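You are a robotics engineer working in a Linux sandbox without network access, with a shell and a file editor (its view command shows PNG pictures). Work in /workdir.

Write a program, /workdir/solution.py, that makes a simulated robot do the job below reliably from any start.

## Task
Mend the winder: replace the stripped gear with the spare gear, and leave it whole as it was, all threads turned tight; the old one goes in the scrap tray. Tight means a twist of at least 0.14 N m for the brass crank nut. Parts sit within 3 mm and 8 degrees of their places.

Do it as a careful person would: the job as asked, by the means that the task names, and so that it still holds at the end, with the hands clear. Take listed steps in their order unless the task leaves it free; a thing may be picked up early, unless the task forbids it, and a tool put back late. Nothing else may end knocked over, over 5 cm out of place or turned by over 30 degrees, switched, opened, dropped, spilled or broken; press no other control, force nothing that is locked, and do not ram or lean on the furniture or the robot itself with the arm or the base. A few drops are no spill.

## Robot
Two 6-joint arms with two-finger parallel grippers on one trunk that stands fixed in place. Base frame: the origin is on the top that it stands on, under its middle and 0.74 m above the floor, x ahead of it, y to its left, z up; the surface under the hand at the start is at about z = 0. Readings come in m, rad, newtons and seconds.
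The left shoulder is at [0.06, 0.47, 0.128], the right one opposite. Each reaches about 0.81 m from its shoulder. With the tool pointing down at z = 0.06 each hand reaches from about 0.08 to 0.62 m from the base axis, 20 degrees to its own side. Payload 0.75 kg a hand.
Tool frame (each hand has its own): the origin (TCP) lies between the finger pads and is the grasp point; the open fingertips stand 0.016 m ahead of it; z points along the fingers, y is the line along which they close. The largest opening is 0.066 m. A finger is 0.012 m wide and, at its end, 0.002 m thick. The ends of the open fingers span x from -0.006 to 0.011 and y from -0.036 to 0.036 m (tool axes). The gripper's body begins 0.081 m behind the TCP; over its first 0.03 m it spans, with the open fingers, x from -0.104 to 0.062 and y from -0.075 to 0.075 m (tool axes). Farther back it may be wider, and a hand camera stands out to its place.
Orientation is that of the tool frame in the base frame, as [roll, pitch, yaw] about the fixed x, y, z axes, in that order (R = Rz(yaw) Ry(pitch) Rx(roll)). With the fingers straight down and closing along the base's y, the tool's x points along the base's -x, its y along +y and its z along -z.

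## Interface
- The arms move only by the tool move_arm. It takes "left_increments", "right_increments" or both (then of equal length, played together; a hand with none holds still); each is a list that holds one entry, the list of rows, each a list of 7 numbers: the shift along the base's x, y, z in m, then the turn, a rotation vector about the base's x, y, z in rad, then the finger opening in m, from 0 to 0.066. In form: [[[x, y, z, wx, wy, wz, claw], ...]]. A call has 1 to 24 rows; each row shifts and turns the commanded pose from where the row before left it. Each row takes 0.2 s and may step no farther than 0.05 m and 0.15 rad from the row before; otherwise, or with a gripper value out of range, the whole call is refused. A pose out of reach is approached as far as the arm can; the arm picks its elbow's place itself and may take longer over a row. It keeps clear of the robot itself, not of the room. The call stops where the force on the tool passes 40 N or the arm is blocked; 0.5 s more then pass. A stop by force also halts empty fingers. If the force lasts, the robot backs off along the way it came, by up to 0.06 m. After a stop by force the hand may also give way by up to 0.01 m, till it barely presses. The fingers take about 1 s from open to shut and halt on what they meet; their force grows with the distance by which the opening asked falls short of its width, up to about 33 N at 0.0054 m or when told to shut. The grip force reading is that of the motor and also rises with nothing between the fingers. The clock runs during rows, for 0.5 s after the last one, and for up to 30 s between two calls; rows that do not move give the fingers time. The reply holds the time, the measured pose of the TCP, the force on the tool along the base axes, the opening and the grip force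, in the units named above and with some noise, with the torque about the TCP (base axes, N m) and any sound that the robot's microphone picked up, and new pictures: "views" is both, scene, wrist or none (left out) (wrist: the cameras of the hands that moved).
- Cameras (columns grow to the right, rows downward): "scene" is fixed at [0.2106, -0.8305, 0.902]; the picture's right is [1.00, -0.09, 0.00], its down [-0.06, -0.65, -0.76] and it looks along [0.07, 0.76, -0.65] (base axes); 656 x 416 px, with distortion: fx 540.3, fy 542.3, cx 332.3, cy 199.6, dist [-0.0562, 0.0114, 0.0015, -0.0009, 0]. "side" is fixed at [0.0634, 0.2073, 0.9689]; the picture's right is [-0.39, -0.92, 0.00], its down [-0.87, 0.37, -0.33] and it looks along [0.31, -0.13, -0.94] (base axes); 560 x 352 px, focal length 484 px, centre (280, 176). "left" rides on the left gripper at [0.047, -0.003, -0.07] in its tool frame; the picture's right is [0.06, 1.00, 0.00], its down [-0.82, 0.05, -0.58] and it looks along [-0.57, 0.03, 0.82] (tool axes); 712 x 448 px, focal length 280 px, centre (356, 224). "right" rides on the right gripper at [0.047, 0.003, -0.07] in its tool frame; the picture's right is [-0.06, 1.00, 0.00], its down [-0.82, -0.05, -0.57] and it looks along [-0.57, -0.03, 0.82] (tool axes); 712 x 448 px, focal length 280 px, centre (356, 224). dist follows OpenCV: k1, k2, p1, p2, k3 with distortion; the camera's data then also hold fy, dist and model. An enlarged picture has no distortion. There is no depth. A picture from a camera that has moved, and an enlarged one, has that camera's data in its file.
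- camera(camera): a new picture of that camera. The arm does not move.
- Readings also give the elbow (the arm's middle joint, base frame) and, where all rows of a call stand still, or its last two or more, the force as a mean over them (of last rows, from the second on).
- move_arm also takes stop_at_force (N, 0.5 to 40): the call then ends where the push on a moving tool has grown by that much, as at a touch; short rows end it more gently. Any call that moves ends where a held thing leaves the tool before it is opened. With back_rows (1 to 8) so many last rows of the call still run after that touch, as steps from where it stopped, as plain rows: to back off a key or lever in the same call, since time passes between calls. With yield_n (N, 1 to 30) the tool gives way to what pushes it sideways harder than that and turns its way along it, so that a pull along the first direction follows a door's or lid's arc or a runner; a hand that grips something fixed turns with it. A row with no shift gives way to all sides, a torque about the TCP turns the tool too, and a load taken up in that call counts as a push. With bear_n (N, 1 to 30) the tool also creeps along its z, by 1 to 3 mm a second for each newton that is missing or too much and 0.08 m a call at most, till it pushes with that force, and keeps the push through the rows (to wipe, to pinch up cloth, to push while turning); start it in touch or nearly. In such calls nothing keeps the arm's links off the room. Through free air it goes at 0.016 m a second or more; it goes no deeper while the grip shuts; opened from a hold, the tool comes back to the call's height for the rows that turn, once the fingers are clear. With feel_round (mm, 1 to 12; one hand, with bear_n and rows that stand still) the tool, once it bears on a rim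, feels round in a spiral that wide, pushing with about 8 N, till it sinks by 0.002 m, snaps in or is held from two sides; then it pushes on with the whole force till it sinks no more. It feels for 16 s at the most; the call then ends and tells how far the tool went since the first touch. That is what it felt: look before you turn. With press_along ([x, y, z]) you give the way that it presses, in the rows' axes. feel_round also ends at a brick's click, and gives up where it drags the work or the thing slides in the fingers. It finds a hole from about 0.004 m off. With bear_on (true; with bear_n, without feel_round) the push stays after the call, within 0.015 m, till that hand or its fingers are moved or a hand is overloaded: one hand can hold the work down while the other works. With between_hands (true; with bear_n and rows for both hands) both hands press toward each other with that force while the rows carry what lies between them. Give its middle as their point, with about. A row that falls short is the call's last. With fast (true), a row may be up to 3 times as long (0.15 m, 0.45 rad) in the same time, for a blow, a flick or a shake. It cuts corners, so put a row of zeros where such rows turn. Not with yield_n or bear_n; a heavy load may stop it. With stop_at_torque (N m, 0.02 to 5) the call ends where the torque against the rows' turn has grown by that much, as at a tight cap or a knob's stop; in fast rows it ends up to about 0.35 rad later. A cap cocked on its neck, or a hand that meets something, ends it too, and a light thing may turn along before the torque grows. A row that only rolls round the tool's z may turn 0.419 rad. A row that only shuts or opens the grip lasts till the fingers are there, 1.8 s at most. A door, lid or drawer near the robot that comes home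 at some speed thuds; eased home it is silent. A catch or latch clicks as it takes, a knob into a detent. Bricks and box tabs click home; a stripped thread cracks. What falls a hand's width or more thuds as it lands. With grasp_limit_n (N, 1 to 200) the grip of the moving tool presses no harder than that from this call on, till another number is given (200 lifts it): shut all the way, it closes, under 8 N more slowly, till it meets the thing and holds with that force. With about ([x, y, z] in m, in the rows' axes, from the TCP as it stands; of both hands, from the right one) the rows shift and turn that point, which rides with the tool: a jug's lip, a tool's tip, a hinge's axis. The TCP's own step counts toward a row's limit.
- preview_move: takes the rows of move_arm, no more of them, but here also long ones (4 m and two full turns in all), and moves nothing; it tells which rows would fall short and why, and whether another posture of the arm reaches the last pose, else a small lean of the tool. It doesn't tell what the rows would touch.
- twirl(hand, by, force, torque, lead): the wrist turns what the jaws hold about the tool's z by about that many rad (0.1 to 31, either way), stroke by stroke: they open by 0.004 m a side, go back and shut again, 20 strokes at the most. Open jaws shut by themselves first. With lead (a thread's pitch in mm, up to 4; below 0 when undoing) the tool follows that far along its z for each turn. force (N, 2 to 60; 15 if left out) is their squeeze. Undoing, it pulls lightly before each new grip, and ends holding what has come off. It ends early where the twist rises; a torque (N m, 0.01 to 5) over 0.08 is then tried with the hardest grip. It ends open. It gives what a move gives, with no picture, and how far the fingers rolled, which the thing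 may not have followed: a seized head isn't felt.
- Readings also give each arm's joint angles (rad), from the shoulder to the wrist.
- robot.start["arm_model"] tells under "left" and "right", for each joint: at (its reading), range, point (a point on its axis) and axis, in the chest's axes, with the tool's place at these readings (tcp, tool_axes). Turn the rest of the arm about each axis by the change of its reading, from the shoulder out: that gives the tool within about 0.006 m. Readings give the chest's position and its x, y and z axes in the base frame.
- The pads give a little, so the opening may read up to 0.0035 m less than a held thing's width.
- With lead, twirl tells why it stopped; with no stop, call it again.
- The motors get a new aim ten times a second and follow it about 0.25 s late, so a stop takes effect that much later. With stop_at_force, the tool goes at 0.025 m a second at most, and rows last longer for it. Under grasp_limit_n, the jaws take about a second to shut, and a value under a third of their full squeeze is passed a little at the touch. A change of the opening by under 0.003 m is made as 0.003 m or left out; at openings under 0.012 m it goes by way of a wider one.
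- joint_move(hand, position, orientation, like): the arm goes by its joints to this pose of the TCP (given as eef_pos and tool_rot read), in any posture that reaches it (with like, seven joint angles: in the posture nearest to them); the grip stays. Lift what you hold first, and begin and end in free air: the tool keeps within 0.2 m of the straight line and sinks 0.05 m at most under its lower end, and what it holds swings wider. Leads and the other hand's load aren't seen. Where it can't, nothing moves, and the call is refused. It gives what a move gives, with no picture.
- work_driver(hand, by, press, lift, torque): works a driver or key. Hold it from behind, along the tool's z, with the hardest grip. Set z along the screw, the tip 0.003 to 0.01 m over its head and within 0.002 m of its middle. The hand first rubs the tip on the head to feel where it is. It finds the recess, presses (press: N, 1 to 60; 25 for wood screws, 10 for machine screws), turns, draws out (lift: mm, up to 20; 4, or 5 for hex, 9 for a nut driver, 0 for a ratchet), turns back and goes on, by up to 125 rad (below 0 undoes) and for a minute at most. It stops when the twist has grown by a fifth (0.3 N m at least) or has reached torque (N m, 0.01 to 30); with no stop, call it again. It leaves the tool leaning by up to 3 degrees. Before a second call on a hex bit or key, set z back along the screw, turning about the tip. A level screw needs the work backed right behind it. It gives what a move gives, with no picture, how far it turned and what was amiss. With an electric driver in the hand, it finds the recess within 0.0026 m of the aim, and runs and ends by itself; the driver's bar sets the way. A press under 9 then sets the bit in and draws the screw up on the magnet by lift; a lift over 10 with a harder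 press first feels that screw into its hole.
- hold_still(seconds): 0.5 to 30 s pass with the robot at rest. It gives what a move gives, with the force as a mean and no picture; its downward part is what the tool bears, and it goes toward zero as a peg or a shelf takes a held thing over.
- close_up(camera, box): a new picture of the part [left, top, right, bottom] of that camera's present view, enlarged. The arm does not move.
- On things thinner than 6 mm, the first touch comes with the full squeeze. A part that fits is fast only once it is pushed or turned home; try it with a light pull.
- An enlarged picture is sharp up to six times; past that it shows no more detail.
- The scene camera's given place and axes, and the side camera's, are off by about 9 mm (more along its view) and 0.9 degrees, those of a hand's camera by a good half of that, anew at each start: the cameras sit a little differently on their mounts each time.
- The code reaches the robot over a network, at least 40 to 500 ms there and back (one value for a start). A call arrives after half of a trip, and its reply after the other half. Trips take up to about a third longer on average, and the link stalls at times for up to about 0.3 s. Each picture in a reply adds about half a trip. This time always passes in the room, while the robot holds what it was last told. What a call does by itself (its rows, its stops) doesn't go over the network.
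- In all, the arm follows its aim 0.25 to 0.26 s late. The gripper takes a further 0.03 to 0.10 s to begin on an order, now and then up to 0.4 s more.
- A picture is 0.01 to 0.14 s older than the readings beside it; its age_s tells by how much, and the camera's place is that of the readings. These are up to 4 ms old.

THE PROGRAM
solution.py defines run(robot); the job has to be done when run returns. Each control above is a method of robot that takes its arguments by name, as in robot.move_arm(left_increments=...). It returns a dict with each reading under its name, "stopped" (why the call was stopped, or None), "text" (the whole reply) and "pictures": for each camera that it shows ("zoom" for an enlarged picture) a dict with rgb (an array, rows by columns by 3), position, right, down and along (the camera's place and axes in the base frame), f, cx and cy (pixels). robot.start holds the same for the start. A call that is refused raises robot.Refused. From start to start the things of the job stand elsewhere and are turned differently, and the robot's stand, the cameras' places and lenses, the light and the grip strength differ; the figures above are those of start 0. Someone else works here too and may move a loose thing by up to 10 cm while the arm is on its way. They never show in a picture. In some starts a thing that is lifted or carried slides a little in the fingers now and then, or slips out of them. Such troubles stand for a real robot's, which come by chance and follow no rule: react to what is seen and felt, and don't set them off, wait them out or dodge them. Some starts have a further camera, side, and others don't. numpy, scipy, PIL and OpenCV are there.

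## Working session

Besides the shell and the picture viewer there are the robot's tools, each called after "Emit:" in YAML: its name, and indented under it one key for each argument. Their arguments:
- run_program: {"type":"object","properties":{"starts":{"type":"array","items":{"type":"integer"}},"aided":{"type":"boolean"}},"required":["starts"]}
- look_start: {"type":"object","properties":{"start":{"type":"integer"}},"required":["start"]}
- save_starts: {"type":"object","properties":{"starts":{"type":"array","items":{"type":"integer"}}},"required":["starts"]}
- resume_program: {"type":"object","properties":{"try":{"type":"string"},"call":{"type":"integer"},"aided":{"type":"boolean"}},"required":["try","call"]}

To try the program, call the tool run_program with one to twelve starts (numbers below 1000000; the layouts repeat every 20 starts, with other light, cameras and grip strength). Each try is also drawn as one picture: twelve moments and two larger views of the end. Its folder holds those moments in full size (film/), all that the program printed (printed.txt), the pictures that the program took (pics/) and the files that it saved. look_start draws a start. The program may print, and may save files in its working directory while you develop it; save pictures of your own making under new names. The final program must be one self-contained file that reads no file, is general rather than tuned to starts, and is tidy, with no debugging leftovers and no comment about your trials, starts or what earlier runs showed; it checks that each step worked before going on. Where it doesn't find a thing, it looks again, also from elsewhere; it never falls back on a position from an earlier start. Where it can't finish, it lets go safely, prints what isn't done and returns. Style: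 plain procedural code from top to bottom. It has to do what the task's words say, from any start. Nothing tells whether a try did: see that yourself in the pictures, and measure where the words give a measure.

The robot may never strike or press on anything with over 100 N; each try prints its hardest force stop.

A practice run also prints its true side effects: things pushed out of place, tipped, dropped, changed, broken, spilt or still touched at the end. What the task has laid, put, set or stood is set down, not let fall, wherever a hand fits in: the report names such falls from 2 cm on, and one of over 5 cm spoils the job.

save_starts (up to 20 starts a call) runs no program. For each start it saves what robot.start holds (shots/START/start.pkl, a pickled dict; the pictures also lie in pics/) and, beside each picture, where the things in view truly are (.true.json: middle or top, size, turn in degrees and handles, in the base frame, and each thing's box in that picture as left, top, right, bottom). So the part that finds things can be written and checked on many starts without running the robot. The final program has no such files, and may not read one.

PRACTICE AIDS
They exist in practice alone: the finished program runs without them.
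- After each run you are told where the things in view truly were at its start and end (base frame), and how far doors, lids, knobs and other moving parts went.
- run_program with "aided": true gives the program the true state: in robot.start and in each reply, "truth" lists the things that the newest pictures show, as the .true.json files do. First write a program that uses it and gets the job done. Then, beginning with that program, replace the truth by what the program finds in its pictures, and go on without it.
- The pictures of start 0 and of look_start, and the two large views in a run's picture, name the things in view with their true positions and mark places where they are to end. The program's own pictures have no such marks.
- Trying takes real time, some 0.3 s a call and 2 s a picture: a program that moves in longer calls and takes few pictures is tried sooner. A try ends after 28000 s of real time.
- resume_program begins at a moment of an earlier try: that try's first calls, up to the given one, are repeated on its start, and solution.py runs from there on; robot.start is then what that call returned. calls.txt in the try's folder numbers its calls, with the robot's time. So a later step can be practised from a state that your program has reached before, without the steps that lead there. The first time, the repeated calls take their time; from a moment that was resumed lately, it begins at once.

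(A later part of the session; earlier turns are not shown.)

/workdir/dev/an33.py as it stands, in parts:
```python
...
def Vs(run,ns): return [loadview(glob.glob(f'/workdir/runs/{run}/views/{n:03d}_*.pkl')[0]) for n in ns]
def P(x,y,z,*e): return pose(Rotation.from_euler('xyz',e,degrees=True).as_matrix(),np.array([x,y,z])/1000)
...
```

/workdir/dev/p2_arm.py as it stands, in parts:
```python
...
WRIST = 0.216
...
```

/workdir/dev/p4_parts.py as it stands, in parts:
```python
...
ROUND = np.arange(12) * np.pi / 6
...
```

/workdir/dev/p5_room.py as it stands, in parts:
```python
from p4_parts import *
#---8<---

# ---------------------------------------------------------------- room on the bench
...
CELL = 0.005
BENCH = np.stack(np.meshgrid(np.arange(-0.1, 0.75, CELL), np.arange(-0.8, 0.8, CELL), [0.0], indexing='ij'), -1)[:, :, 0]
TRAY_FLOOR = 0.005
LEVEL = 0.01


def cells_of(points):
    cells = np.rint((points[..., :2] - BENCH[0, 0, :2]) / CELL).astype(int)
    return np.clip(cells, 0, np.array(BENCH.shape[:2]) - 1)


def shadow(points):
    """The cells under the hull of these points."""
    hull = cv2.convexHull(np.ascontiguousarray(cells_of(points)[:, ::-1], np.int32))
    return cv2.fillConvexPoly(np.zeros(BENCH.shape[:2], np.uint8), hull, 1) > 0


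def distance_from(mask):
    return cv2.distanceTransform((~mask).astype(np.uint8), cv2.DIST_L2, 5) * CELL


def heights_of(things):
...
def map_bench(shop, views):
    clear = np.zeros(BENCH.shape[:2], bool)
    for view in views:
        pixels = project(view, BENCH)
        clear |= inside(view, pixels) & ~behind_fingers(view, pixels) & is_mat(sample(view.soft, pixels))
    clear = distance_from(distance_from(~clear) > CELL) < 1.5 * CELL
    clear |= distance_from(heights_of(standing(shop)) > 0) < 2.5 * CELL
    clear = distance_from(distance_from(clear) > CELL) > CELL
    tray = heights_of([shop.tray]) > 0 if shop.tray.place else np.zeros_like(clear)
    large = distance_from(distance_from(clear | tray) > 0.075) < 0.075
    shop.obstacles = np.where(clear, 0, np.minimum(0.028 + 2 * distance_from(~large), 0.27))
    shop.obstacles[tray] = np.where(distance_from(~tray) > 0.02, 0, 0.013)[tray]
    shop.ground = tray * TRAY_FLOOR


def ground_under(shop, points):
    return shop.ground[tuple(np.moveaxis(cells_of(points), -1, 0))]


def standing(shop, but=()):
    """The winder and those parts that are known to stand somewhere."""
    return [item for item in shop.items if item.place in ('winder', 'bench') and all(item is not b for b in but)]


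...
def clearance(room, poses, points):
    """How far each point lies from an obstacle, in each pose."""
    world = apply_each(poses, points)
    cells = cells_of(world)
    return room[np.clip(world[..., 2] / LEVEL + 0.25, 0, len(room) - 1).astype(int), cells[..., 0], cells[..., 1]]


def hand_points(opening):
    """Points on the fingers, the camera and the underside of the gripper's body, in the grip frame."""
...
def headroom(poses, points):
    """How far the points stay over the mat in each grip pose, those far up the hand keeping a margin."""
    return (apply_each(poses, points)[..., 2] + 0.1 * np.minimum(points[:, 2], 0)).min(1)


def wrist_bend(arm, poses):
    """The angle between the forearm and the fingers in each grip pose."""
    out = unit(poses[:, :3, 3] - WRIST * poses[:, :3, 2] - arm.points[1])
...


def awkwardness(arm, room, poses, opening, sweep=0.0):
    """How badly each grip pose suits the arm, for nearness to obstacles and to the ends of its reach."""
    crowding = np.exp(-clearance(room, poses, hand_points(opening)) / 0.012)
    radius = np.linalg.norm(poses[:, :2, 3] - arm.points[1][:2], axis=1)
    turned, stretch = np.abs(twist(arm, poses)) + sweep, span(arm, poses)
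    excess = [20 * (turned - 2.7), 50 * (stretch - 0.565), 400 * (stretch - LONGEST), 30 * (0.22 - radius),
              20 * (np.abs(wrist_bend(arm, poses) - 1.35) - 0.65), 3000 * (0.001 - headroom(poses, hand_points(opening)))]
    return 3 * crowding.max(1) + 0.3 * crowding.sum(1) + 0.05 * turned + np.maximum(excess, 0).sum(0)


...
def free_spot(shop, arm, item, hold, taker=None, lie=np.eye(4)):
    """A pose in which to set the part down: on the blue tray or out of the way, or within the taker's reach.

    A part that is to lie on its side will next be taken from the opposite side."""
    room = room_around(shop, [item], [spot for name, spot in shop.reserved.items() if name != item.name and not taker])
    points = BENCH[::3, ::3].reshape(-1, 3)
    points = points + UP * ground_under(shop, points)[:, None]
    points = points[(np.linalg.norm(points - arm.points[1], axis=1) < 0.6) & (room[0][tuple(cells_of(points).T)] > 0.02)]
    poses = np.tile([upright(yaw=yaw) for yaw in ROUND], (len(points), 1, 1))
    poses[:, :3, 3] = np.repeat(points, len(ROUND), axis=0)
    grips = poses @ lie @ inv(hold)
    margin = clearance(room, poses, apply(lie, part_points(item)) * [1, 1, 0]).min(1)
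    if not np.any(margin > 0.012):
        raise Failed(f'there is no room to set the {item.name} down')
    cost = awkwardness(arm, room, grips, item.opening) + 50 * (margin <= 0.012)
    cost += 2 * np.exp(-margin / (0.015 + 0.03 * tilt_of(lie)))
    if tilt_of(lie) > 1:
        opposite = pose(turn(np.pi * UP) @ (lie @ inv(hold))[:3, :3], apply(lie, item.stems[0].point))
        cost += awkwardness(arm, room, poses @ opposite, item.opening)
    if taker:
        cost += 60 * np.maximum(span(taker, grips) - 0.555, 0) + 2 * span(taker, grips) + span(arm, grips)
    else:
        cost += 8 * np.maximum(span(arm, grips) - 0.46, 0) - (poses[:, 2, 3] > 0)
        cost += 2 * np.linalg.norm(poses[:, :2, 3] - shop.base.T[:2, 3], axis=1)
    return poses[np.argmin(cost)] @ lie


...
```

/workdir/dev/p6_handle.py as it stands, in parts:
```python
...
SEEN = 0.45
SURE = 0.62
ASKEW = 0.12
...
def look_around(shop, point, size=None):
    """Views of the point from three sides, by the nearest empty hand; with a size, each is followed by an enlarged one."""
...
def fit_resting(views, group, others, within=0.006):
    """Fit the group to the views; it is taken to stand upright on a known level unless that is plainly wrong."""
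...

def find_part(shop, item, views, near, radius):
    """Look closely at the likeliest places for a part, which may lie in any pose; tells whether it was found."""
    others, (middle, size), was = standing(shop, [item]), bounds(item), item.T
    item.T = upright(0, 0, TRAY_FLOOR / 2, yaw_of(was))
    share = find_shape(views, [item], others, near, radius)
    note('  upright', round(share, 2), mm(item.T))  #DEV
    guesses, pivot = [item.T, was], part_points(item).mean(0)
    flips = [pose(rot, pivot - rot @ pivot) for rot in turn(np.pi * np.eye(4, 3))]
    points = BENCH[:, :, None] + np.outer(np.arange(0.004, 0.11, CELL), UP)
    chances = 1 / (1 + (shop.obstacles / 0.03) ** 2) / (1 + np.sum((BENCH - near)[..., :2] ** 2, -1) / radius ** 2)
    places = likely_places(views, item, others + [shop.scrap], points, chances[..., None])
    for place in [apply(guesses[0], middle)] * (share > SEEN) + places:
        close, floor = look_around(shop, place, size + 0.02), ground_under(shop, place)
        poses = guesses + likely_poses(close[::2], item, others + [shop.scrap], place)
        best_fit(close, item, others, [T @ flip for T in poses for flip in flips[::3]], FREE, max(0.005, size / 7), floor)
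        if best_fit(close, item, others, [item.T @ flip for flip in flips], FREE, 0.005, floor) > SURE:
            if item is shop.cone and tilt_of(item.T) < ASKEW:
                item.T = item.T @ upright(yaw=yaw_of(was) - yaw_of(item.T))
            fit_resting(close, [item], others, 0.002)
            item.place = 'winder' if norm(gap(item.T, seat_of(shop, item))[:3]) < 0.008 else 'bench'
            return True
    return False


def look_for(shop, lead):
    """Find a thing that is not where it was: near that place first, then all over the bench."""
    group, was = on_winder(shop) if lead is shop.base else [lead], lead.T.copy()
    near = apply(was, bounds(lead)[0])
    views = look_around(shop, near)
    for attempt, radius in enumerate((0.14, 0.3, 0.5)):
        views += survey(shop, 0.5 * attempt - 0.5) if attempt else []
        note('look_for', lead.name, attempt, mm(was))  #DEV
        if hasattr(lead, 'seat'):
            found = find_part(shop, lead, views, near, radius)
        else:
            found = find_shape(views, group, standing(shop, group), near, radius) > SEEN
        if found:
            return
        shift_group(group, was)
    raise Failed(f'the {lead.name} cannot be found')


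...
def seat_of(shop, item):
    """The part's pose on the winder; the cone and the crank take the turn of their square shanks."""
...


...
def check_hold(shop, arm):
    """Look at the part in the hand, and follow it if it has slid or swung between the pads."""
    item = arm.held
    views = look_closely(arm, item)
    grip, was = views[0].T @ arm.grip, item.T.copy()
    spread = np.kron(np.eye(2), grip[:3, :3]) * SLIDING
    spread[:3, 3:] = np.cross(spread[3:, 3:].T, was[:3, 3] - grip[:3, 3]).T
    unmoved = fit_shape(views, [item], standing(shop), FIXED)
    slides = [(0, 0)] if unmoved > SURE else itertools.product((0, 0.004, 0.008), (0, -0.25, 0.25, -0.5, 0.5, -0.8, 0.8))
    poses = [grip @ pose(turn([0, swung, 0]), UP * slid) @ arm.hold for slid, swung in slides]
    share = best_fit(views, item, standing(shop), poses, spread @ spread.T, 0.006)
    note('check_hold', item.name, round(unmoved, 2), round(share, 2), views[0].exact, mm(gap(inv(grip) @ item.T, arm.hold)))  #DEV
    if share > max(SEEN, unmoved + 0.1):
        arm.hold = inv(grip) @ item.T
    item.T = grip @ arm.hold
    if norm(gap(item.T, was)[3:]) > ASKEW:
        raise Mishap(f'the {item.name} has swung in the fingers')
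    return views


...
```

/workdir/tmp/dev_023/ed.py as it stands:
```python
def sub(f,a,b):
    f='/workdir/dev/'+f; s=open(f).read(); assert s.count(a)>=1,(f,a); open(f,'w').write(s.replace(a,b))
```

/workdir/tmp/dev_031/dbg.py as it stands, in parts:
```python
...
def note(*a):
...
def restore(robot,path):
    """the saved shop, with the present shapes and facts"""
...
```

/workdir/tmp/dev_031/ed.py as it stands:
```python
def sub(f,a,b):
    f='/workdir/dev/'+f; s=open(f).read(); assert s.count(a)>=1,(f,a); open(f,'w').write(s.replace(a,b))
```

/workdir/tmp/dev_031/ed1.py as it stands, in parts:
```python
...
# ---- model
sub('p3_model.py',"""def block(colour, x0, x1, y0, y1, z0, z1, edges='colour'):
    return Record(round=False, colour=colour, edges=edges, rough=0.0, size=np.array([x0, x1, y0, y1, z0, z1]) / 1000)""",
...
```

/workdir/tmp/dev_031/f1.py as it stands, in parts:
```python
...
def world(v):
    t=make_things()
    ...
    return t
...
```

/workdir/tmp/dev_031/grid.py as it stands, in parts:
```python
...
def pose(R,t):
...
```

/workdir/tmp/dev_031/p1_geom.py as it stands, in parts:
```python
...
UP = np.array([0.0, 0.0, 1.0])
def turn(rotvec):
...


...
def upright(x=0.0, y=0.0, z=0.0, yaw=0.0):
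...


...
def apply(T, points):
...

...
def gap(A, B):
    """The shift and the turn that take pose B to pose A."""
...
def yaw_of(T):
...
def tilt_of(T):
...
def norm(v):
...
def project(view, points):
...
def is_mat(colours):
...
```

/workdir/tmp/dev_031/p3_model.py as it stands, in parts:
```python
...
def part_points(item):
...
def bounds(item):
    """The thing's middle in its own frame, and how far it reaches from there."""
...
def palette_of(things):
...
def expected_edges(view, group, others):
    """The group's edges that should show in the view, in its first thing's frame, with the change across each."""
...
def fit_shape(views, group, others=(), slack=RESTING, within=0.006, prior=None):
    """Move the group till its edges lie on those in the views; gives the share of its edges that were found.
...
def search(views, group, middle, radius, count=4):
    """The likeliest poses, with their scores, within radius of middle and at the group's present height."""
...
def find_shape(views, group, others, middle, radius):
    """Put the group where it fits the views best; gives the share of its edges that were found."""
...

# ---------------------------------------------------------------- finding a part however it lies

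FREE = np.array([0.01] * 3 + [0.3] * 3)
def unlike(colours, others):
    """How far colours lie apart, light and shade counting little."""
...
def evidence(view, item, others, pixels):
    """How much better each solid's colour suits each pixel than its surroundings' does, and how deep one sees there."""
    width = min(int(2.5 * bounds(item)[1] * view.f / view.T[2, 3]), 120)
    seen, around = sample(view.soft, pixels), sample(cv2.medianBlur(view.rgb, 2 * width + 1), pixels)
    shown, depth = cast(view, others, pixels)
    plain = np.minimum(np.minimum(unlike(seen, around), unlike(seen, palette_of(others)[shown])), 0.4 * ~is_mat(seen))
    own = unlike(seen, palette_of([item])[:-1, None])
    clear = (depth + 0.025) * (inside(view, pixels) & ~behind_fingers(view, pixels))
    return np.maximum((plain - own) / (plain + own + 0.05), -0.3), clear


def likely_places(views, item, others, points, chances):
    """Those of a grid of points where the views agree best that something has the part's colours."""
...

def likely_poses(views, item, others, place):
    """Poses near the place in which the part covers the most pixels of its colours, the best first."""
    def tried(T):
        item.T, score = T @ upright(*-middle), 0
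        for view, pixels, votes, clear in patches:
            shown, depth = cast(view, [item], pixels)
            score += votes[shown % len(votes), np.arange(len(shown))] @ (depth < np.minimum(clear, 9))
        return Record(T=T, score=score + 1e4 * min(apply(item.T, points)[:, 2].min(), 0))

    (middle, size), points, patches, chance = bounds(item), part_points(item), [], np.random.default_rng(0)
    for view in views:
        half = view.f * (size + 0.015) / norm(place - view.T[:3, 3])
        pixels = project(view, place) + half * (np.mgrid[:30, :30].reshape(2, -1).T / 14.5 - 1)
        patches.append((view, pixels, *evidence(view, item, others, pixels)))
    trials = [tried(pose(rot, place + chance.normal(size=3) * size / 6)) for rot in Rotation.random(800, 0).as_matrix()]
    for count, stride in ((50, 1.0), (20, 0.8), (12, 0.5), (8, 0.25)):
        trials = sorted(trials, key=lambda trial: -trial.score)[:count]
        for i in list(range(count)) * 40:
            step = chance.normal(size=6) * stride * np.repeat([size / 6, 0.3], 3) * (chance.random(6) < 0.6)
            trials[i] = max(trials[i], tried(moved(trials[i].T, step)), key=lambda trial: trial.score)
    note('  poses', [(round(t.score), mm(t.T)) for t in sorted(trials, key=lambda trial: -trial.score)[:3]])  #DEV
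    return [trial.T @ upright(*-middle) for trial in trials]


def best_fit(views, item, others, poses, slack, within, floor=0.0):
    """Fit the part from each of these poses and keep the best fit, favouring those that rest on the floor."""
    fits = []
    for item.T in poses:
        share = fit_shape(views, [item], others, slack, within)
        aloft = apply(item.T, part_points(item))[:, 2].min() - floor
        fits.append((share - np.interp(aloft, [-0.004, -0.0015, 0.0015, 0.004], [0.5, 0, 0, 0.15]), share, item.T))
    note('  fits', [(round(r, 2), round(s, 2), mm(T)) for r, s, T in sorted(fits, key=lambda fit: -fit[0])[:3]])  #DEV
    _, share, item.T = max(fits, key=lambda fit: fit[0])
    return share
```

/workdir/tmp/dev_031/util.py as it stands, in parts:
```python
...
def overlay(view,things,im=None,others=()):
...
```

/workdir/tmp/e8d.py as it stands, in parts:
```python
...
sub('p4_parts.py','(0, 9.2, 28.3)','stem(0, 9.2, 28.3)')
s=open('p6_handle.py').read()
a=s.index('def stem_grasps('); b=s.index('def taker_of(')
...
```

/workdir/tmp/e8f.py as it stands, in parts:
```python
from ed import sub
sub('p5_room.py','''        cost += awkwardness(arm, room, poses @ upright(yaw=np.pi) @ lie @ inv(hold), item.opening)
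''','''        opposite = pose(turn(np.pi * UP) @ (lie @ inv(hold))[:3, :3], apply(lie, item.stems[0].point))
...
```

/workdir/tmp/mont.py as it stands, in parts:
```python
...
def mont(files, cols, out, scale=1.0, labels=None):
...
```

View /workdir/tmp/m1.png

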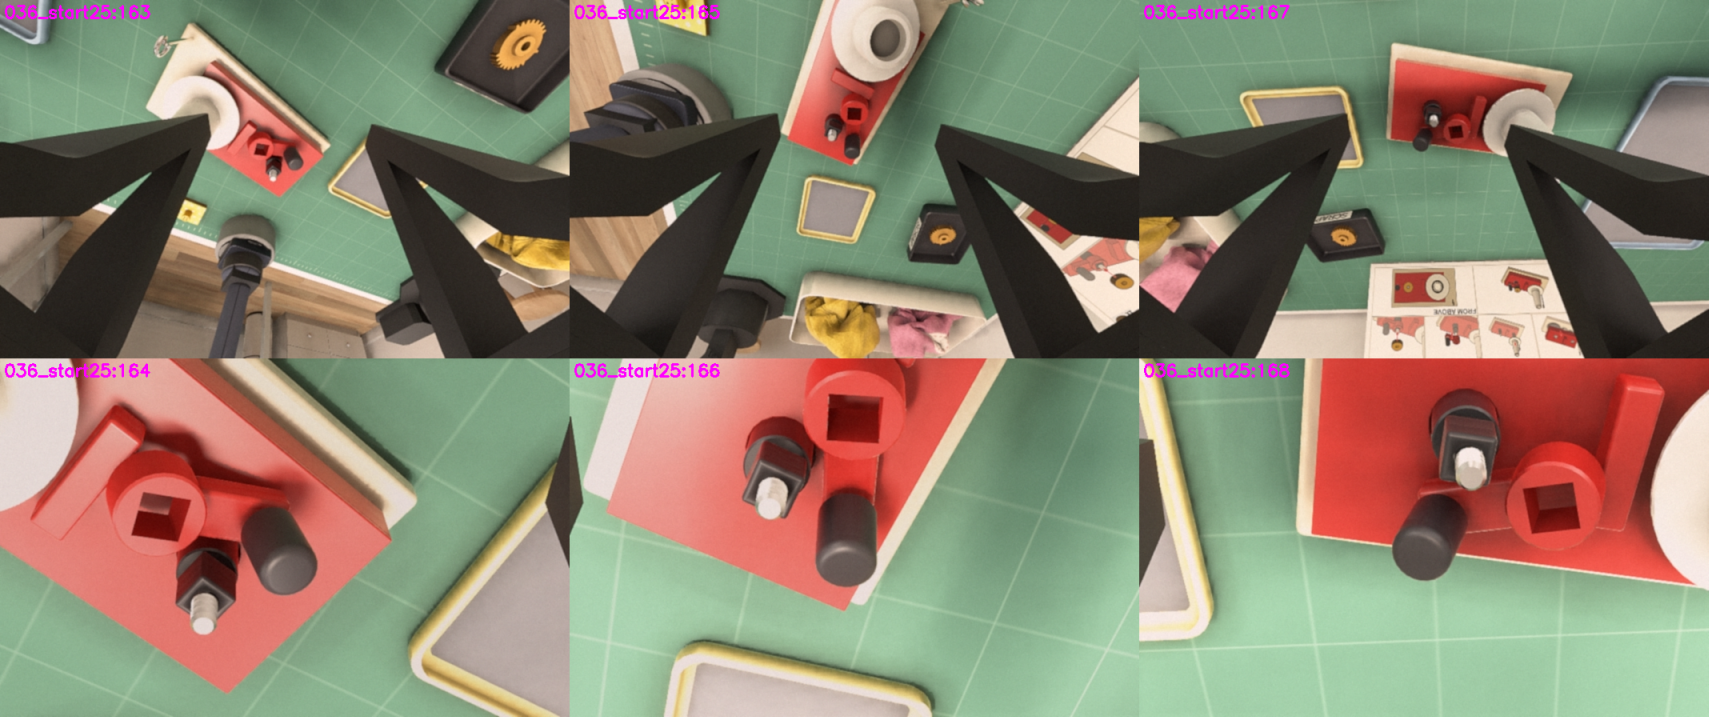

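```bash
cd /workdir/dev; rm -rf ../tmp/dev_036; mkdir ../tmp/dev_036; cp p[1-7]_*.py ../tmp/dev_036/
cat > ed4.py <<'E'
from ed import sub
t=open('p3_model.py').read(); k=t.index('\n# ---------------------------------------------------------------- finding a part however it lies')
tail=t[k:]; open('p3_model.py','w').write(t[:k-1]+'\n' if not t[:k].endswith('\n\n') else t[:k-1])
t=open('p6_handle.py').read(); t=t.replace('#---8<---\n','#---8<---\n'+tail+'\n',1); open('p6_handle.py','w').write(t)
f='p6_handle.py'
sub(f,"""    plain = np.minimum(np.minimum(unlike(seen, around), unlike(seen, palette_of(others)[shown])), 0.4 * ~is_mat(seen))
""","""    unknown = np.where(depth < 9, 0.8, 0.4) * ~is_mat(seen)
    plain = np.minimum(np.minimum(unlike(seen, around), unlike(seen, palette_of(others)[shown])), unknown)
""")
sub(f,'''def likely_poses(views, item, others, place):''','''def aloft(points, floor):
    """How far the lowest of the points lies over a map of heights."""
    return np.min(points[:, 2] - floor[cells_of(points)])


def likely_poses(views, item, others, place, floor):''')
sub(f,"min(apply(item.T, points)[:, 2].min(), 0))","min(aloft(apply(item.T, points), floor), 0))")
sub(f,"slack, within, floor=0.0):","slack, within, floor):")
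sub(f,"""        aloft = apply(item.T, part_points(item))[:, 2].min() - floor
        fits.append((share - np.interp(aloft, [""","""        height = aloft(apply(item.T, part_points(item)), floor)
        fits.append((share - np.interp(height, [""")
sub(f,"spread @ spread.T, 0.006)","spread @ spread.T, 0.006, shop.ground)")
sub(f,"""    for place in [apply(guesses[0], middle)] * (share > SEEN) + places:
        close, floor = look_around(shop, place, size + 0.02), ground_under(shop, place)
        poses = guesses + likely_poses(close[::2], item, others + [shop.scrap], place)
""","""    floor = np.maximum(shop.ground, cv2.erode(heights_of(others), np.ones((7, 7))))
    for place in [apply(guesses[0], middle)] * (share > SEEN) + places:
        close, level = look_around(shop, place, size + 0.02), floor[cells_of(place)]
        poses = guesses + likely_poses(close[::2], item, others + [shop.scrap], place, floor)
        if level > TRAY_FLOOR:
            poses += [upright(*place[:2], level, yaw) @ upright(-item.stems[0].point[0]) for yaw in ROUND]
""")
f='p5_room.py'
sub(f,"""    cells = np.rint((points[..., :2] - BENCH[0, 0, :2]) / CELL).astype(int)
    return np.clip(cells, 0, np.array(BENCH.shape[:2]) - 1)
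""","""    \"\"\"The row and the column of the cell under each point.\"\"\"
    cells = np.rint((points[..., :2] - BENCH[0, 0, :2]) / CELL).astype(int)
    return tuple(np.moveaxis(np.clip(cells, 0, np.array(BENCH.shape[:2]) - 1), -1, 0))
""")
sub(f,"np.ascontiguousarray(cells_of(points)[:, ::-1], np.int32))","np.column_stack(cells_of(points)[::-1]).astype(np.int32))")
sub(f,'''def ground_under(shop, points):
    return shop.ground[tuple(np.moveaxis(cells_of(points), -1, 0))]


''','')
sub(f,"""    cells = cells_of(world)
    return room[np.clip(world[..., 2] / LEVEL + 0.25, 0, len(room) - 1).astype(int), cells[..., 0], cells[..., 1]]
""","""    return room[(np.clip(world[..., 2] / LEVEL + 0.25, 0, len(room) - 1).astype(int), *cells_of(world))]
""")
sub(f,"points + UP * ground_under(shop, points)[:, None]","points + UP * shop.ground[cells_of(points)][:, None]")
sub(f,"room[0][tuple(cells_of(points).T)]","room[0][cells_of(points)]")
sub(f,'''    """How badly each grip pose suits the arm, for nearness to obstacles and to the ends of its reach."""
    crowding = np.exp(-clearance(room, poses, hand_points(opening)) / 0.012)
''','''    """How badly each grip pose suits the arm, for nearness to obstacles and to the ends of its reach.

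    The wrist of a leaning hand keeps off tall surroundings, which may be walls."""
    crowding = np.exp(-clearance(room, poses, hand_points(opening)) / 0.012)
    off_walls = room[int(TALL / LEVEL) - 1][cells_of(poses[:, :3, 3] - WRIST * poses[:, :3, 2])]
''')
sub(f,"""              20 * (np.abs(wrist_bend(arm, poses) - 1.35) - 0.65), 3000 * (0.001 - headroom(poses, hand_points(opening)))]
""","""              20 * (np.abs(wrist_bend(arm, poses) - 1.35) - 0.65), 600 * (1 + poses[:, 2, 2]) * (0.16 - off_walls),
              3000 * (0.001 - headroom(poses, hand_points(opening)))]
""")
sub(f,"2 * distance_from(~large), 0.27))","2 * distance_from(~large), TALL))")
sub(f,"LEVEL = 0.01\n","LEVEL = 0.01\nTALL = 0.27\n")
sub(f,"""        cost += 2 * np.linalg.norm(poses[:, :2, 3] - shop.base.T[:2, 3], axis=1)
""","""        away = np.linalg.norm(poses[:, :2, 3] - shop.base.T[:2, 3], axis=1)
        cost += 2 * away + 10 * np.maximum(away - 0.38, 0)
""")
E
PYTHONPATH=. python3 ed4.py; tail -5 p3_model.py; grep -n "ground_under\|cells_of" p[1-7]_*.py | grep -v old | cut -c1-150
cat > an37.py <<'E'
"""regression of find_part on all saved searches: an37.py k n [filter]"""
from an33 import *; from an31 import cps; import p6_handle,time,sys,re,dbg
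p6_handle.note=lambda *a:None
cases=[]
for f in sorted(glob.glob('/workdir/runs/03[2-9]_*/out.txt')):
    run=f.split('/')[-2]; L=open(f).read().split('\n')
    if not cps(run): continue
    for i,l in enumerate(L):
        m=re.match(r'(\d+) v(\d+) look_for (.*) 0 \[',l)
        if not m: continue
        rest=list(itertools.takewhile(lambda s:' look_for ' not in s and ' grasp ' not in s and 'FAILED' not in s,L[i+1:]))
        closes=[int(s.split()[1][1:]) for s in rest if '  poses' in s]; found=[s for s in rest if ' free ' in s]
        cases.append((run,int(m[1]),int(m[2]),m[3],closes,found[0].split(' free ')[1] if found else None))
k,n=int(sys.argv[1]),int(sys.argv[2])
for run,call,v,name,closes,found in [c for c in cases if len(sys.argv)<4 or any(a in f'{c[0]}:{c[2]}' for a in sys.argv[3:])][k::n]:
    cp=[c for c in cps(run) if int(re.search(r's(\d+)\.pkl',c)[1])<=call]
    if not cp or not closes: continue
    vs=Vs(run,range(v-2,v+1)); shop,_=restore(None,cp[-1])
    for key,(T,pl) in [i for i in vs[0].things.items() if i[0]!='lost']: getattr(shop,key).T=T; getattr(shop,key).place=pl
    item=[i for i in shop.items if i.name==name][0]
    sets=[Vs(run,range(c-5,c+1)) for c in closes]; asked=[]
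    def la(shop,point,size):
        asked.append((point*1e3).round().tolist()); return min(sets,key=lambda s:sum(norm(project(w,point)-[356,224]) for w in s[1::2]))
    p6_handle.look_around=la; t=time.time()
    ok=find_part(shop,item,vs,apply(item.T,bounds(item)[0]),0.14)
    print(run,v,'was',found,'| now',ok,mm(item.T),len(asked),len(closes),round(time.time()-t),flush=True)
E
export OMP_NUM_THREADS=1; python3 an37.py 0 1 036_start29:30 & python3 an37.py 0 1 036_start25:156; wait
```

```text
        share = fit_shape(views, group, others, RESTING, within + 0.002)
        fits.append((share * score, share, group[0].T))
    _, share, T = max(fits, key=lambda fit: fit[0])
    shift_group(group, T)
    return share
p5_room.py:15:def cells_of(points):
p5_room.py:23:    hull = cv2.convexHull(np.column_stack(cells_of(points)[::-1]).astype(np.int32))
p5_room.py:73:    return room[(np.clip(world[..., 2] / LEVEL + 0.25, 0, len(room) - 1).astype(int), *cells_of(world))]
p5_room.py:110:    off_walls = room[int(TALL / LEVEL) - 1][cells_of(poses[:, :3, 3] - WRIST * poses[:, :3, 2])]
p5_room.py:133:    points = points + UP * shop.ground[cells_of(points)][:, None]
p5_room.py:134:    points = points[(np.linalg.norm(points - arm.points[1], axis=1) < 0.6) & (room[0][cells_of(points)] > 0.02)]
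p6_handle.py:47:    return np.min(points[:, 2] - floor[cells_of(points)])
p6_handle.py:186:        close, level = look_around(shop, place, size + 0.02), floor[cells_of(place)]
036_start29 30 was None | now True [373.2 109.3 56.5 | 153.1 13.3 -144.0] 1 3 27
036_start25 156 was None | now True [167.9 48.4 42.9 | 12.8 7.2 -18.1] 2 3 59
```

```bash
cd /workdir/dev; cat > an38.py <<'E'
from an33 import *; from an31 import cps; import p6_handle
ims=[]
for run,ns,name,T in (('036_start29',range(31,37),'nut',P(373.2,109.3,56.5,153.1,13.3,-144)),('036_start25',range(163,169),'crank',P(167.9,48.4,42.9,12.8,7.2,-18.1)),('036_start25',range(163,169),'crank',P(198,67,36.4,0,0,-78))):
    vs=Vs(run,ns); shop,_=restore(None,cps(run)[-1])
    for key,(T0,pl) in [i for i in vs[0].things.items() if i[0]!='lost']: getattr(shop,key).T=T0; getattr(shop,key).place=pl
    it=getattr(shop,name); it.T=T; o=standing(shop,[it]); print(fit_shape(vs,[it],o,FREE,0.003),mm(it.T),[len(expected_edges(v,[it],o).points) for v in vs])
    ims+=[overlay(v,[it],None,o) for v in vs[1::2]]
mont(ims,3,'/workdir/tmp/m1.png',0.6,list('abcdefghi'))
E
python3 an38.py
```

```text
0.8966439894446924 [373.2 109.3 56.5 | 153.1 13.3 -144.0] [32, 213, 31, 205, 34, 173]
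0.6313754266870587 [167.9 48.4 42.9 | 12.8 7.2 -18.1] [39, 173, 49, 202, 47, 201]
0.40449456755485375 [198.9 70.2 39.8 | 3.7 8.6 -81.3] [62, 234, 61, 236, 42, 221]
```

View /workdir/tmp/m1.png

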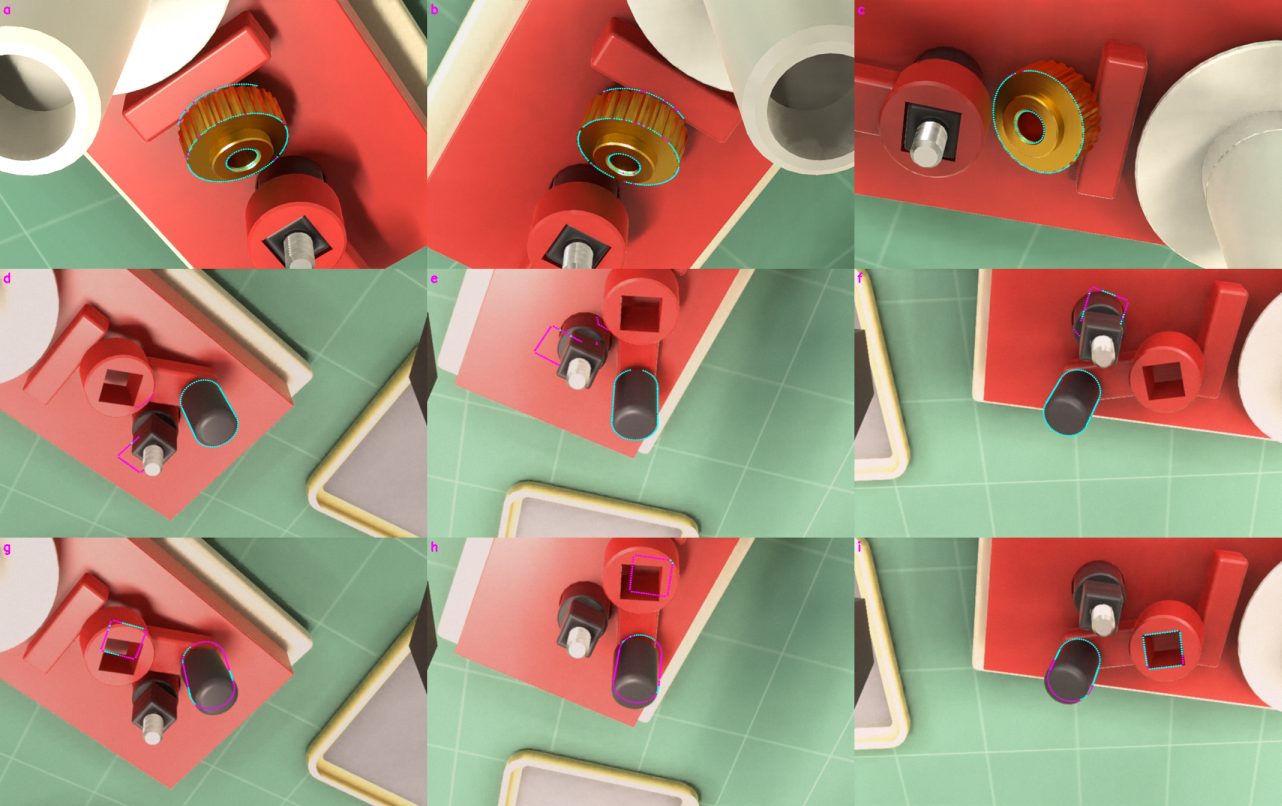

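```bash
cd /workdir/dev; grep -n "def find_part" -A32 p6_handle.py | head -5; cat > ed4.py <<'E'
from ed import sub
f='p6_handle.py'
t=open(f).read(); a=t.index('def find_part'); b=t.index('def look_for')
new='''def fit_any_way(views, item, others, poses, floor):
    """Fit the part from these poses, and the best one again flipped and turned about its stem; gives the edges' share."""
    pivot, knob = part_points(item).mean(0), item.stems[0].point
    flips = [pose(rot, pivot - rot @ pivot) for rot in turn(np.pi * np.eye(4, 3))]
    spins = [upright(*knob, yaw) @ upright(*-knob) for yaw in ROUND[1:]]
    best_fit(views, item, others, [T @ flip for T in poses for flip in flips[::3]], FREE, max(0.005, bounds(item)[1] / 7), floor)
    return best_fit(views, item, others, [item.T @ change for change in flips + spins], FREE, 0.005, floor)


def find_part(shop, item, views, near, radius):
    """Look closely at the likeliest places for a part, which may lie in any pose; tells whether it was found."""
    others, (middle, size), was = standing(shop, [item]), bounds(item), item.T
    item.T = upright(0, 0, TRAY_FLOOR / 2, yaw_of(was))
    share = find_shape(views, [item], others, near, radius)
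    note('  upright', round(share, 2), mm(item.T))  #DEV
    guesses = [item.T, was]
    points = BENCH[:, :, None] + np.outer(np.arange(0.004, 0.11, CELL), UP)
    chances = 1 / (1 + (shop.obstacles / 0.03) ** 2) / (1 + np.sum((BENCH - near)[..., :2] ** 2, -1) / radius ** 2)
    places = likely_places(views, item, others + [shop.scrap], points, chances[..., None])
    floor = np.maximum(shop.ground, cv2.erode(heights_of(others), np.ones((7, 7))))
    for place in [apply(guesses[0], middle)] * (share > SEEN) + places:
        close, level = look_around(shop, place, size + 0.02), floor[cells_of(place)]
        poses = guesses + likely_poses(close[::2], item, others + [shop.scrap], place, floor)
        if level > TRAY_FLOOR:
            poses += [upright(*place[:2], level, yaw) @ upright(-item.stems[0].point[0]) for yaw in ROUND[::2]]
        if fit_any_way(close, item, others, poses, floor) > SURE:
            if item is shop.cone and tilt_of(item.T) < ASKEW:
                item.T = item.T @ upright(yaw=yaw_of(was) - yaw_of(item.T))
            fit_resting(close, [item], others, 0.002)
            item.place = 'winder' if norm(gap(item.T, seat_of(shop, item))[:3]) < 0.008 else 'bench'
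            return True
    return False


'''
open(f,'w').write(t[:a]+new+t[b:])
E
PYTHONPATH=. python3 ed4.py; export OMP_NUM_THREADS=1; python3 an37.py 0 1 036_start25:156; (python3 an37.py 0 2 > ../tmp/r0.txt 2>&1 &  python3 an37.py 1 2 > ../tmp/r1.txt 2>&1 &) 
```

```text
173:def find_part(shop, item, views, near, radius):
174-    """Look closely at the likeliest places for a part, which may lie in any pose; tells whether it was found."""
175-    others, (middle, size), was = standing(shop, [item]), bounds(item), item.T
176-    item.T = upright(0, 0, TRAY_FLOOR / 2, yaw_of(was))
177-    share = find_shape(views, [item], others, near, radius)
036_start25 156 was None | now True [194.0 70.9 48.0 | 0.1 15.4 -78.4] 2 3 67
```

```bash
cd /workdir/dev; cat p1_geom.py; cat lint.py
```

```text
import itertools
from types import SimpleNamespace as Record

import cv2
import numpy as np
from scipy.ndimage import gaussian_filter, map_coordinates
from scipy.spatial.transform import Rotation


class Failed(Exception):
    """A step that cannot be completed."""


class Mishap(Exception):
    """A step that went wrong and can be tried again."""


# ---------------------------------------------------------------- geometry

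UP = np.array([0.0, 0.0, 1.0])


def turn(rotvec):
    return Rotation.from_rotvec(rotvec).as_matrix()


def pose(rot, pos):
    T = np.eye(4)
    T[:3, :3], T[:3, 3] = rot, pos
    return T


def upright(x=0.0, y=0.0, z=0.0, yaw=0.0):
    return pose(turn(UP * yaw), [x, y, z])


def inv(T):
    return pose(T[:3, :3].T, -T[:3, :3].T @ T[:3, 3])


def apply(T, points):
    return np.asarray(points) @ T[:3, :3].T + T[:3, 3]


def apply_each(poses, points):
    return np.einsum('nab,mb->nma', poses[:, :3, :3], points) + poses[:, None, :3, 3]


def gap(A, B):
    """The shift and the turn that take pose B to pose A."""
    return np.r_[A[:3, 3] - B[:3, 3], Rotation.from_matrix(A[:3, :3] @ B[:3, :3].T).as_rotvec()]


def moved(T, step):
    return pose(turn(step[3:]) @ T[:3, :3], T[:3, 3] + step[:3])


def raised(T, dz):
    return pose(T[:3, :3], T[:3, 3] + UP * dz)


def yaw_of(T):
    return np.arctan2(T[1, 0], T[0, 0])


def tilt_of(T):
    return np.arccos(np.clip(T[2, 2], -1, 1))


def wrap(angle, period=2 * np.pi):
    return (angle + period / 2) % period - period / 2


def norm(v):
    return float(np.linalg.norm(v))


def unit(v):
    return v / np.maximum(np.linalg.norm(v, axis=-1, keepdims=True), 1e-12)


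def fingers_down(point, heading, lean=0.0):
    """A hand pose with the fingers down and the hand's camera looking toward the heading."""
    return pose(Rotation.from_euler('xyz', [np.pi, lean, np.pi + heading]).as_matrix(), point)


def heading_of(hand_pose):
    return np.arctan2(-hand_pose[..., 0, 1], hand_pose[..., 1, 1])


# ---------------------------------------------------------------- pictures

def given_pose(picture):
    u, _, vt = np.linalg.svd(np.column_stack([picture[k] for k in ('right', 'down', 'along')]))
    return pose(u @ vt, picture['position'])


def make_view(picture, T, opening=None, grip=None):
    """A picture without distortion, with its camera's pose and, for a hand camera, the fingers' pose in it."""
    rgb, f = np.asarray(picture['rgb']), picture['f']
    centre = np.array([picture['cx'], picture['cy']]) - 0.5
    if picture.get('dist') is not None:
        lens = np.array([[f, 0, centre[0]], [0, picture.get('fy', f), centre[1]], [0, 0, 1]])
        ideal = np.array([[f, 0, centre[0]], [0, f, centre[1]], [0, 0, 1]])
        rgb = cv2.undistort(rgb, lens, np.asarray(picture['dist'], float), None, ideal)
    return Record(rgb=rgb, soft=cv2.GaussianBlur(rgb.astype(np.float32), (0, 0), 0.8), f=f, centre=centre,
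                  T=T, opening=opening, grip=grip, exact=False)


def project(view, points):
    c = apply(inv(view.T), points)
    return view.centre + view.f * c[..., :2] / np.maximum(c[..., 2:], 1e-3)


def rays(view, pixels):
    """Directions, in the camera's frame, of the rays through these pixels."""
    pixels = np.atleast_2d(pixels)
    return np.column_stack([(pixels - view.centre) / view.f, np.ones(len(pixels))])


def sample(image, pixels):
    flat = pixels.reshape(-1, 2)
    values = [map_coordinates(image[..., c], [flat[:, 1], flat[:, 0]], order=1, mode='nearest') for c in range(3)]
    return np.stack(values, -1).reshape(pixels.shape[:-1] + (3,))


def inside(view, pixels, margin=0):
    h, w = view.rgb.shape[:2]
    return np.all((pixels >= margin) & (pixels <= np.array([w, h]) - 1 - margin), axis=-1)


# ---------------------------------------------------------------- the camera's true pose, from the mat's grid

GRID = 0.05


def is_mat(colours):
    r, g, b = colours[..., 0], colours[..., 1], colours[..., 2]
    return (g > 1.08 * r + 2) & (g > 1.05 * b) & (g > 45)


def grid_marks(view):
    """Rays to points on the mat's thin lines, and the lines' directions in the picture."""
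    mat = is_mat(cv2.GaussianBlur(view.soft, (0, 0), 1.3)).astype(np.uint8)
    mat = cv2.erode(mat, np.ones((9, 9), np.uint8), borderValue=0) > 0
    if mat.sum() < 2000:
        return np.zeros((0, 3)), np.zeros((0, 3))
    grey = cv2.GaussianBlur(np.log(view.soft @ np.float32([0.45, 0.35, 0.2]) + 10), (0, 0), 1.15)
    gy, gx = np.gradient(grey)
    gxy, gxx = np.gradient(gx)
    gyy = np.gradient(gy, axis=0)
    angle = 0.5 * np.arctan2(-2 * cv2.GaussianBlur(gxy, (0, 0), 2), cv2.GaussianBlur(gyy - gxx, (0, 0), 2))
    nx, ny = np.cos(angle), np.sin(angle)
    bend = -(gxx * nx * nx + 2 * gxy * nx * ny + gyy * ny * ny)
    off = (gx * nx + gy * ny) / np.maximum(bend, 1e-9)
    keep = mat & (bend > max(4.5 * np.median(np.abs(bend[mat])), 0.0015))
    keep &= (np.abs(off * nx) < 0.55) & (np.abs(off * ny) < 0.55)
    _, label, stats, _ = cv2.connectedComponentsWithStats(keep.astype(np.uint8))
    keep &= (stats[:, cv2.CC_STAT_AREA] >= 8)[label]
    y, x = np.nonzero(keep)
    nx, ny, off = nx[keep], ny[keep], off[keep]
    return rays(view, np.column_stack([x + off * nx, y + off * ny])), np.column_stack([-ny, nx, 0 * nx])


def marks_on_mat(T, marks, along):
    """Where the marks lie on the mat, the axis (0 or 1) on which each one's line is fixed, and which are usable."""
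    d, t = marks @ T[:3, :3].T, along @ T[:3, :3].T
    fall = np.minimum(d[:, 2], -0.25)
    points = T[:3, 3] - d * (T[2, 3] / fall)[:, None]
    t = np.abs(unit(t - d * (t[:, 2] / fall)[:, None]))
    return points, (t[:, 0] > t[:, 1]).astype(int), (d[:, 2] < -0.25) & (t[:, :2].min(1) < 0.3)


def grid_search(guess, marks, along, phase):
    """A rough camera pose: the turn from the lines' directions, height and place from their spacing."""
    rot, planes, rows = guess[:3, :3], unit(np.cross(marks, along)), np.arange(len(marks))
    for scale in (0.12, 0.08, 0.05, 0.04, 0.03, 0.03):
        normals = planes @ rot.T
        axis = np.argmin(np.abs(normals[:, :2]), 1)
        miss, J = normals[rows, axis], np.cross(normals, np.eye(3)[axis])
        weight = 1 / (1 + (miss / scale) ** 2) ** 2
        rot = turn(-np.linalg.solve(J.T @ (J * weight[:, None]) + np.eye(3), J.T @ (weight * miss))) @ rot
    few = slice(None, None, max(1, len(marks) // 500))
    heights = guess[2, 3] + np.arange(-0.03, 0.031, 0.002)
    best, found = -1, guess
    for a in np.radians([-2, -1, 0, 1, 2]):
        for b in np.radians([-2, -1, 0, 1, 2]):
            trial = turn([a, b, 0]) @ rot
            points, axis, ok = marks_on_mat(pose(trial, UP), marks[few], along[few])
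            ok &= np.hypot(points[:, 0], points[:, 1]) < 1.6
            waves = np.array([np.exp(2j * np.pi / GRID * np.outer(heights, points[ok & (axis == k), k])).sum(1)
                              for k in (0, 1)])
            i = np.argmax(np.abs(waves).sum(0))
            if np.abs(waves[:, i]).sum() > best:
                best = np.abs(waves[:, i]).sum()
                xy = phase - np.angle(waves[:, i]) * GRID / (2 * np.pi)
                found = pose(trial, [*(guess[:2, 3] + wrap(xy - guess[:2, 3], GRID)), heights[i]])
    return found


def grid_fit(view, T, marks, along, phase):
    """The camera pose that lays the marks on the grid, the weight of that fit and the share of marks that fit."""
    rows = np.arange(len(marks))
    for scale in (4, 3, 2, 1.5, 1, 0.7, 0.7, 0.5):
        points, axis, ok = marks_on_mat(T, marks, along)
        points[rows, axis] -= wrap(points[rows, axis] - phase[axis], GRID)
        line, d = np.eye(3)[1 - axis], marks @ T[:3, :3].T
        normals = np.cross(points - T[:3, 3], line)
        pixels = view.f / np.linalg.norm((normals @ T[:3, :3])[:, :2], axis=1)
        miss = pixels * np.sum(normals * d, 1)
        J = pixels[:, None] * np.column_stack([np.cross(d, line), np.cross(d, normals)])
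        weight = ok / (1 + (miss / scale) ** 2) ** 2
        info = J.T @ (J * weight[:, None]) + np.diag([1e4] * 3 + [1e3] * 3)
        T = moved(T, -np.linalg.solve(info, J.T @ (weight * miss)))
    return T, info, np.mean(ok & (np.abs(miss) < 1))


def grid_pose(view, phase):
    """The camera's true pose near view.T and its covariance, or None where too little of the grid shows."""
    marks, along = grid_marks(view)
    if len(marks) < 150:
        return None
    T, info, share = grid_fit(view, view.T, marks, along, phase)
    if share < 0.7:
        other = grid_fit(view, grid_search(view.T, marks, along, phase), marks, along, phase)
        if other[2] > share + 0.05:
            T, info, share = other
    T[:2, 3] = view.T[:2, 3] + wrap(T[:2, 3] - view.T[:2, 3], GRID)
    return (T, 2.0 * np.linalg.inv(info)) if share > 0.5 else None


# ---------------------------------------------------------------- the fingers in a hand camera's picture
# The grip frame has the tool's axes and lies on the last joint's axis, level with the very ends of the fingers.

FINGER = np.array([[0.0138, 0.0160, -0.03], [0.0083, 0.0015, 0], [0.0083, -0.0001, 0],
                   [-0.0017, -0.0001, 0], [-0.0124, 0.0029, -0.03]])


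def finger_outline(opening, side):
    return (FINGER + [0, opening / 2, 0]) * [1, side, 1]


def behind_fingers(view, pixels, margin=2.5):
    hidden = np.zeros(pixels.shape[:-1], bool)
    if view.grip is not None:
        for side in (-1, 1):
            outline = project(view, apply(view.T @ view.grip, finger_outline(view.opening, side)))
            within = np.ones_like(hidden)
            for a, b in zip(outline[:-1], outline[1:]):
                within &= (pixels - a) @ unit(np.array([b[1] - a[1], a[0] - b[0]])) * side > -margin
            hidden |= within
    return hidden


def peak(response, reach):
    """The offset and height of the highest point in each row, for rows sampled every half pixel."""
    rows = np.arange(len(response))
    i = np.clip(np.argmax(response, 1), 1, response.shape[1] - 2)
    a, b, c = response[rows, i - 1], response[rows, i], response[rows, i + 1]
    offset = (i + np.clip(0.5 * (a - c) / np.minimum(a - 2 * b + c, -1e-6), -1, 1)) / 2 - reach
    return offset, np.where((b >= a) & (b >= c), b, 0)


def slopes(view, pixels, normals, reach):
    """The change of colour along each normal, every half pixel from -reach to reach."""
    steps = np.arange(-2 * reach - 1, 2 * reach + 2) / 2
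    profile = sample(view.soft, pixels[:, None] + steps[:, None] * normals[:, None])
    return profile[:, 2:] - profile[:, :-2]


def edge_normals(view, points, tangents):
    pixels = project(view, points)
    along = unit(project(view, points + 1e-4 * tangents) - pixels)
    return pixels, np.column_stack([-along[:, 1], along[:, 0]])


def edge_rows(view, points, normals, centre):
    """How far each point moves along its normal in the picture, for a shift and a turn about the centre."""
    c = apply(inv(view.T), points)
    push = np.column_stack([normals, -np.sum(normals * c[:, :2], 1) / c[:, 2]]) * (view.f / c[:, 2:])
    push = push @ view.T[:3, :3].T
    return np.column_stack([push, np.cross(points - centre, push)])


def fit_grip(views, nominal):
    """The grip frame in the camera's frame, from the fingers' dark outline, and the share of it that fits."""
    def outline(view):
        points, tangents = [], []
        for side in (-1, 1):
            corners = finger_outline(view.opening, side)
            for a, b, count in zip(corners[:-1], corners[1:], (30, 1, 14, 30)):
                points.append(a + np.outer(np.linspace(0, 1, count + 2)[1:-1], b - a))
                tangents.append(np.tile(unit(b - a) * side, (count, 1)))
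        return np.vstack(points), np.vstack(tangents)

    def contrast(grip):
        total = 0
        for view, (points, tangents) in zip(views, outlines):
            pixels, normals = edge_normals(view, apply(grip, points), tangents @ grip[:3, :3].T)
            light = sample(view.soft, np.stack([pixels + 4 * normals, pixels - 4 * normals])).max(-1)
            total += np.clip(light[0] - light[1], -60, 60).sum()
        return total

    views = [Record(**{**vars(view), 'T': np.eye(4)}) for view in views]
    outlines = [outline(view) for view in views]
    across, deep = np.arange(-0.016, 0.0161, 0.002), np.arange(-0.024, 0.0241, 0.006)
    grip = max((pose(nominal[:3, :3], nominal[:3, 3] + [x, y, z]) for x in across for y in across for z in deep),
               key=contrast)
    firm = np.diag(1 / np.array([0.01] * 3 + [0.01] * 3) ** 2)
    for reach in (10, 10, 6, 4, 3, 3, 2):
        info, pull, fits = firm.copy(), firm @ gap(nominal, grip), []
        for view, (points, tangents) in zip(views, outlines):
            points = apply(grip, points)
            pixels, normals = edge_normals(view, points, tangents @ grip[:3, :3].T)
            offset, strength = peak(slopes(view, pixels, normals, reach).mean(-1), reach)
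            weight = (strength > 5) * inside(view, pixels, 2) / (1 + (4 * offset / reach) ** 2) ** 2
            J = edge_rows(view, points, normals, grip[:3, 3])
            info, pull = info + J.T @ (J * weight[:, None]), pull + J.T @ (weight * offset)
            fits.append((strength > 5) & (np.abs(offset) < 0.8))
        grip = moved(grip, np.linalg.solve(info, pull))
    return grip, np.mean(np.concatenate(fits))
"""undefined / unused global names in solution.py"""
import ast,builtins,sys,symtable
src=open('/workdir/solution.py').read(); top=symtable.symtable(src,'s','exec')
defined={s.get_name() for s in top.get_symbols() if s.is_assigned() or s.is_imported() or s.is_namespace()}; used=set()
def walk(t):
    for s in t.get_symbols():
        if s.is_referenced() and (s.is_global() or t is top): used.add(s.get_name())
        if t is not top and t.get_type()=='function' and s.is_local() and not s.is_referenced() and s.get_name()!='_' and not s.get_name().startswith('.') and not any(s.get_name() in [x.get_name() for x in c.get_symbols()] for c in t.get_children()): print('unused local',t.get_name(),s.get_name())
    for c in t.get_children(): walk(c)
walk(top)
print('undefined',used-defined-set(dir(builtins))); print('unused',defined-used); print('long',[i+1 for i,l in enumerate(src.splitlines()) if len(l)>125 and '#DEV' not in l])
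```

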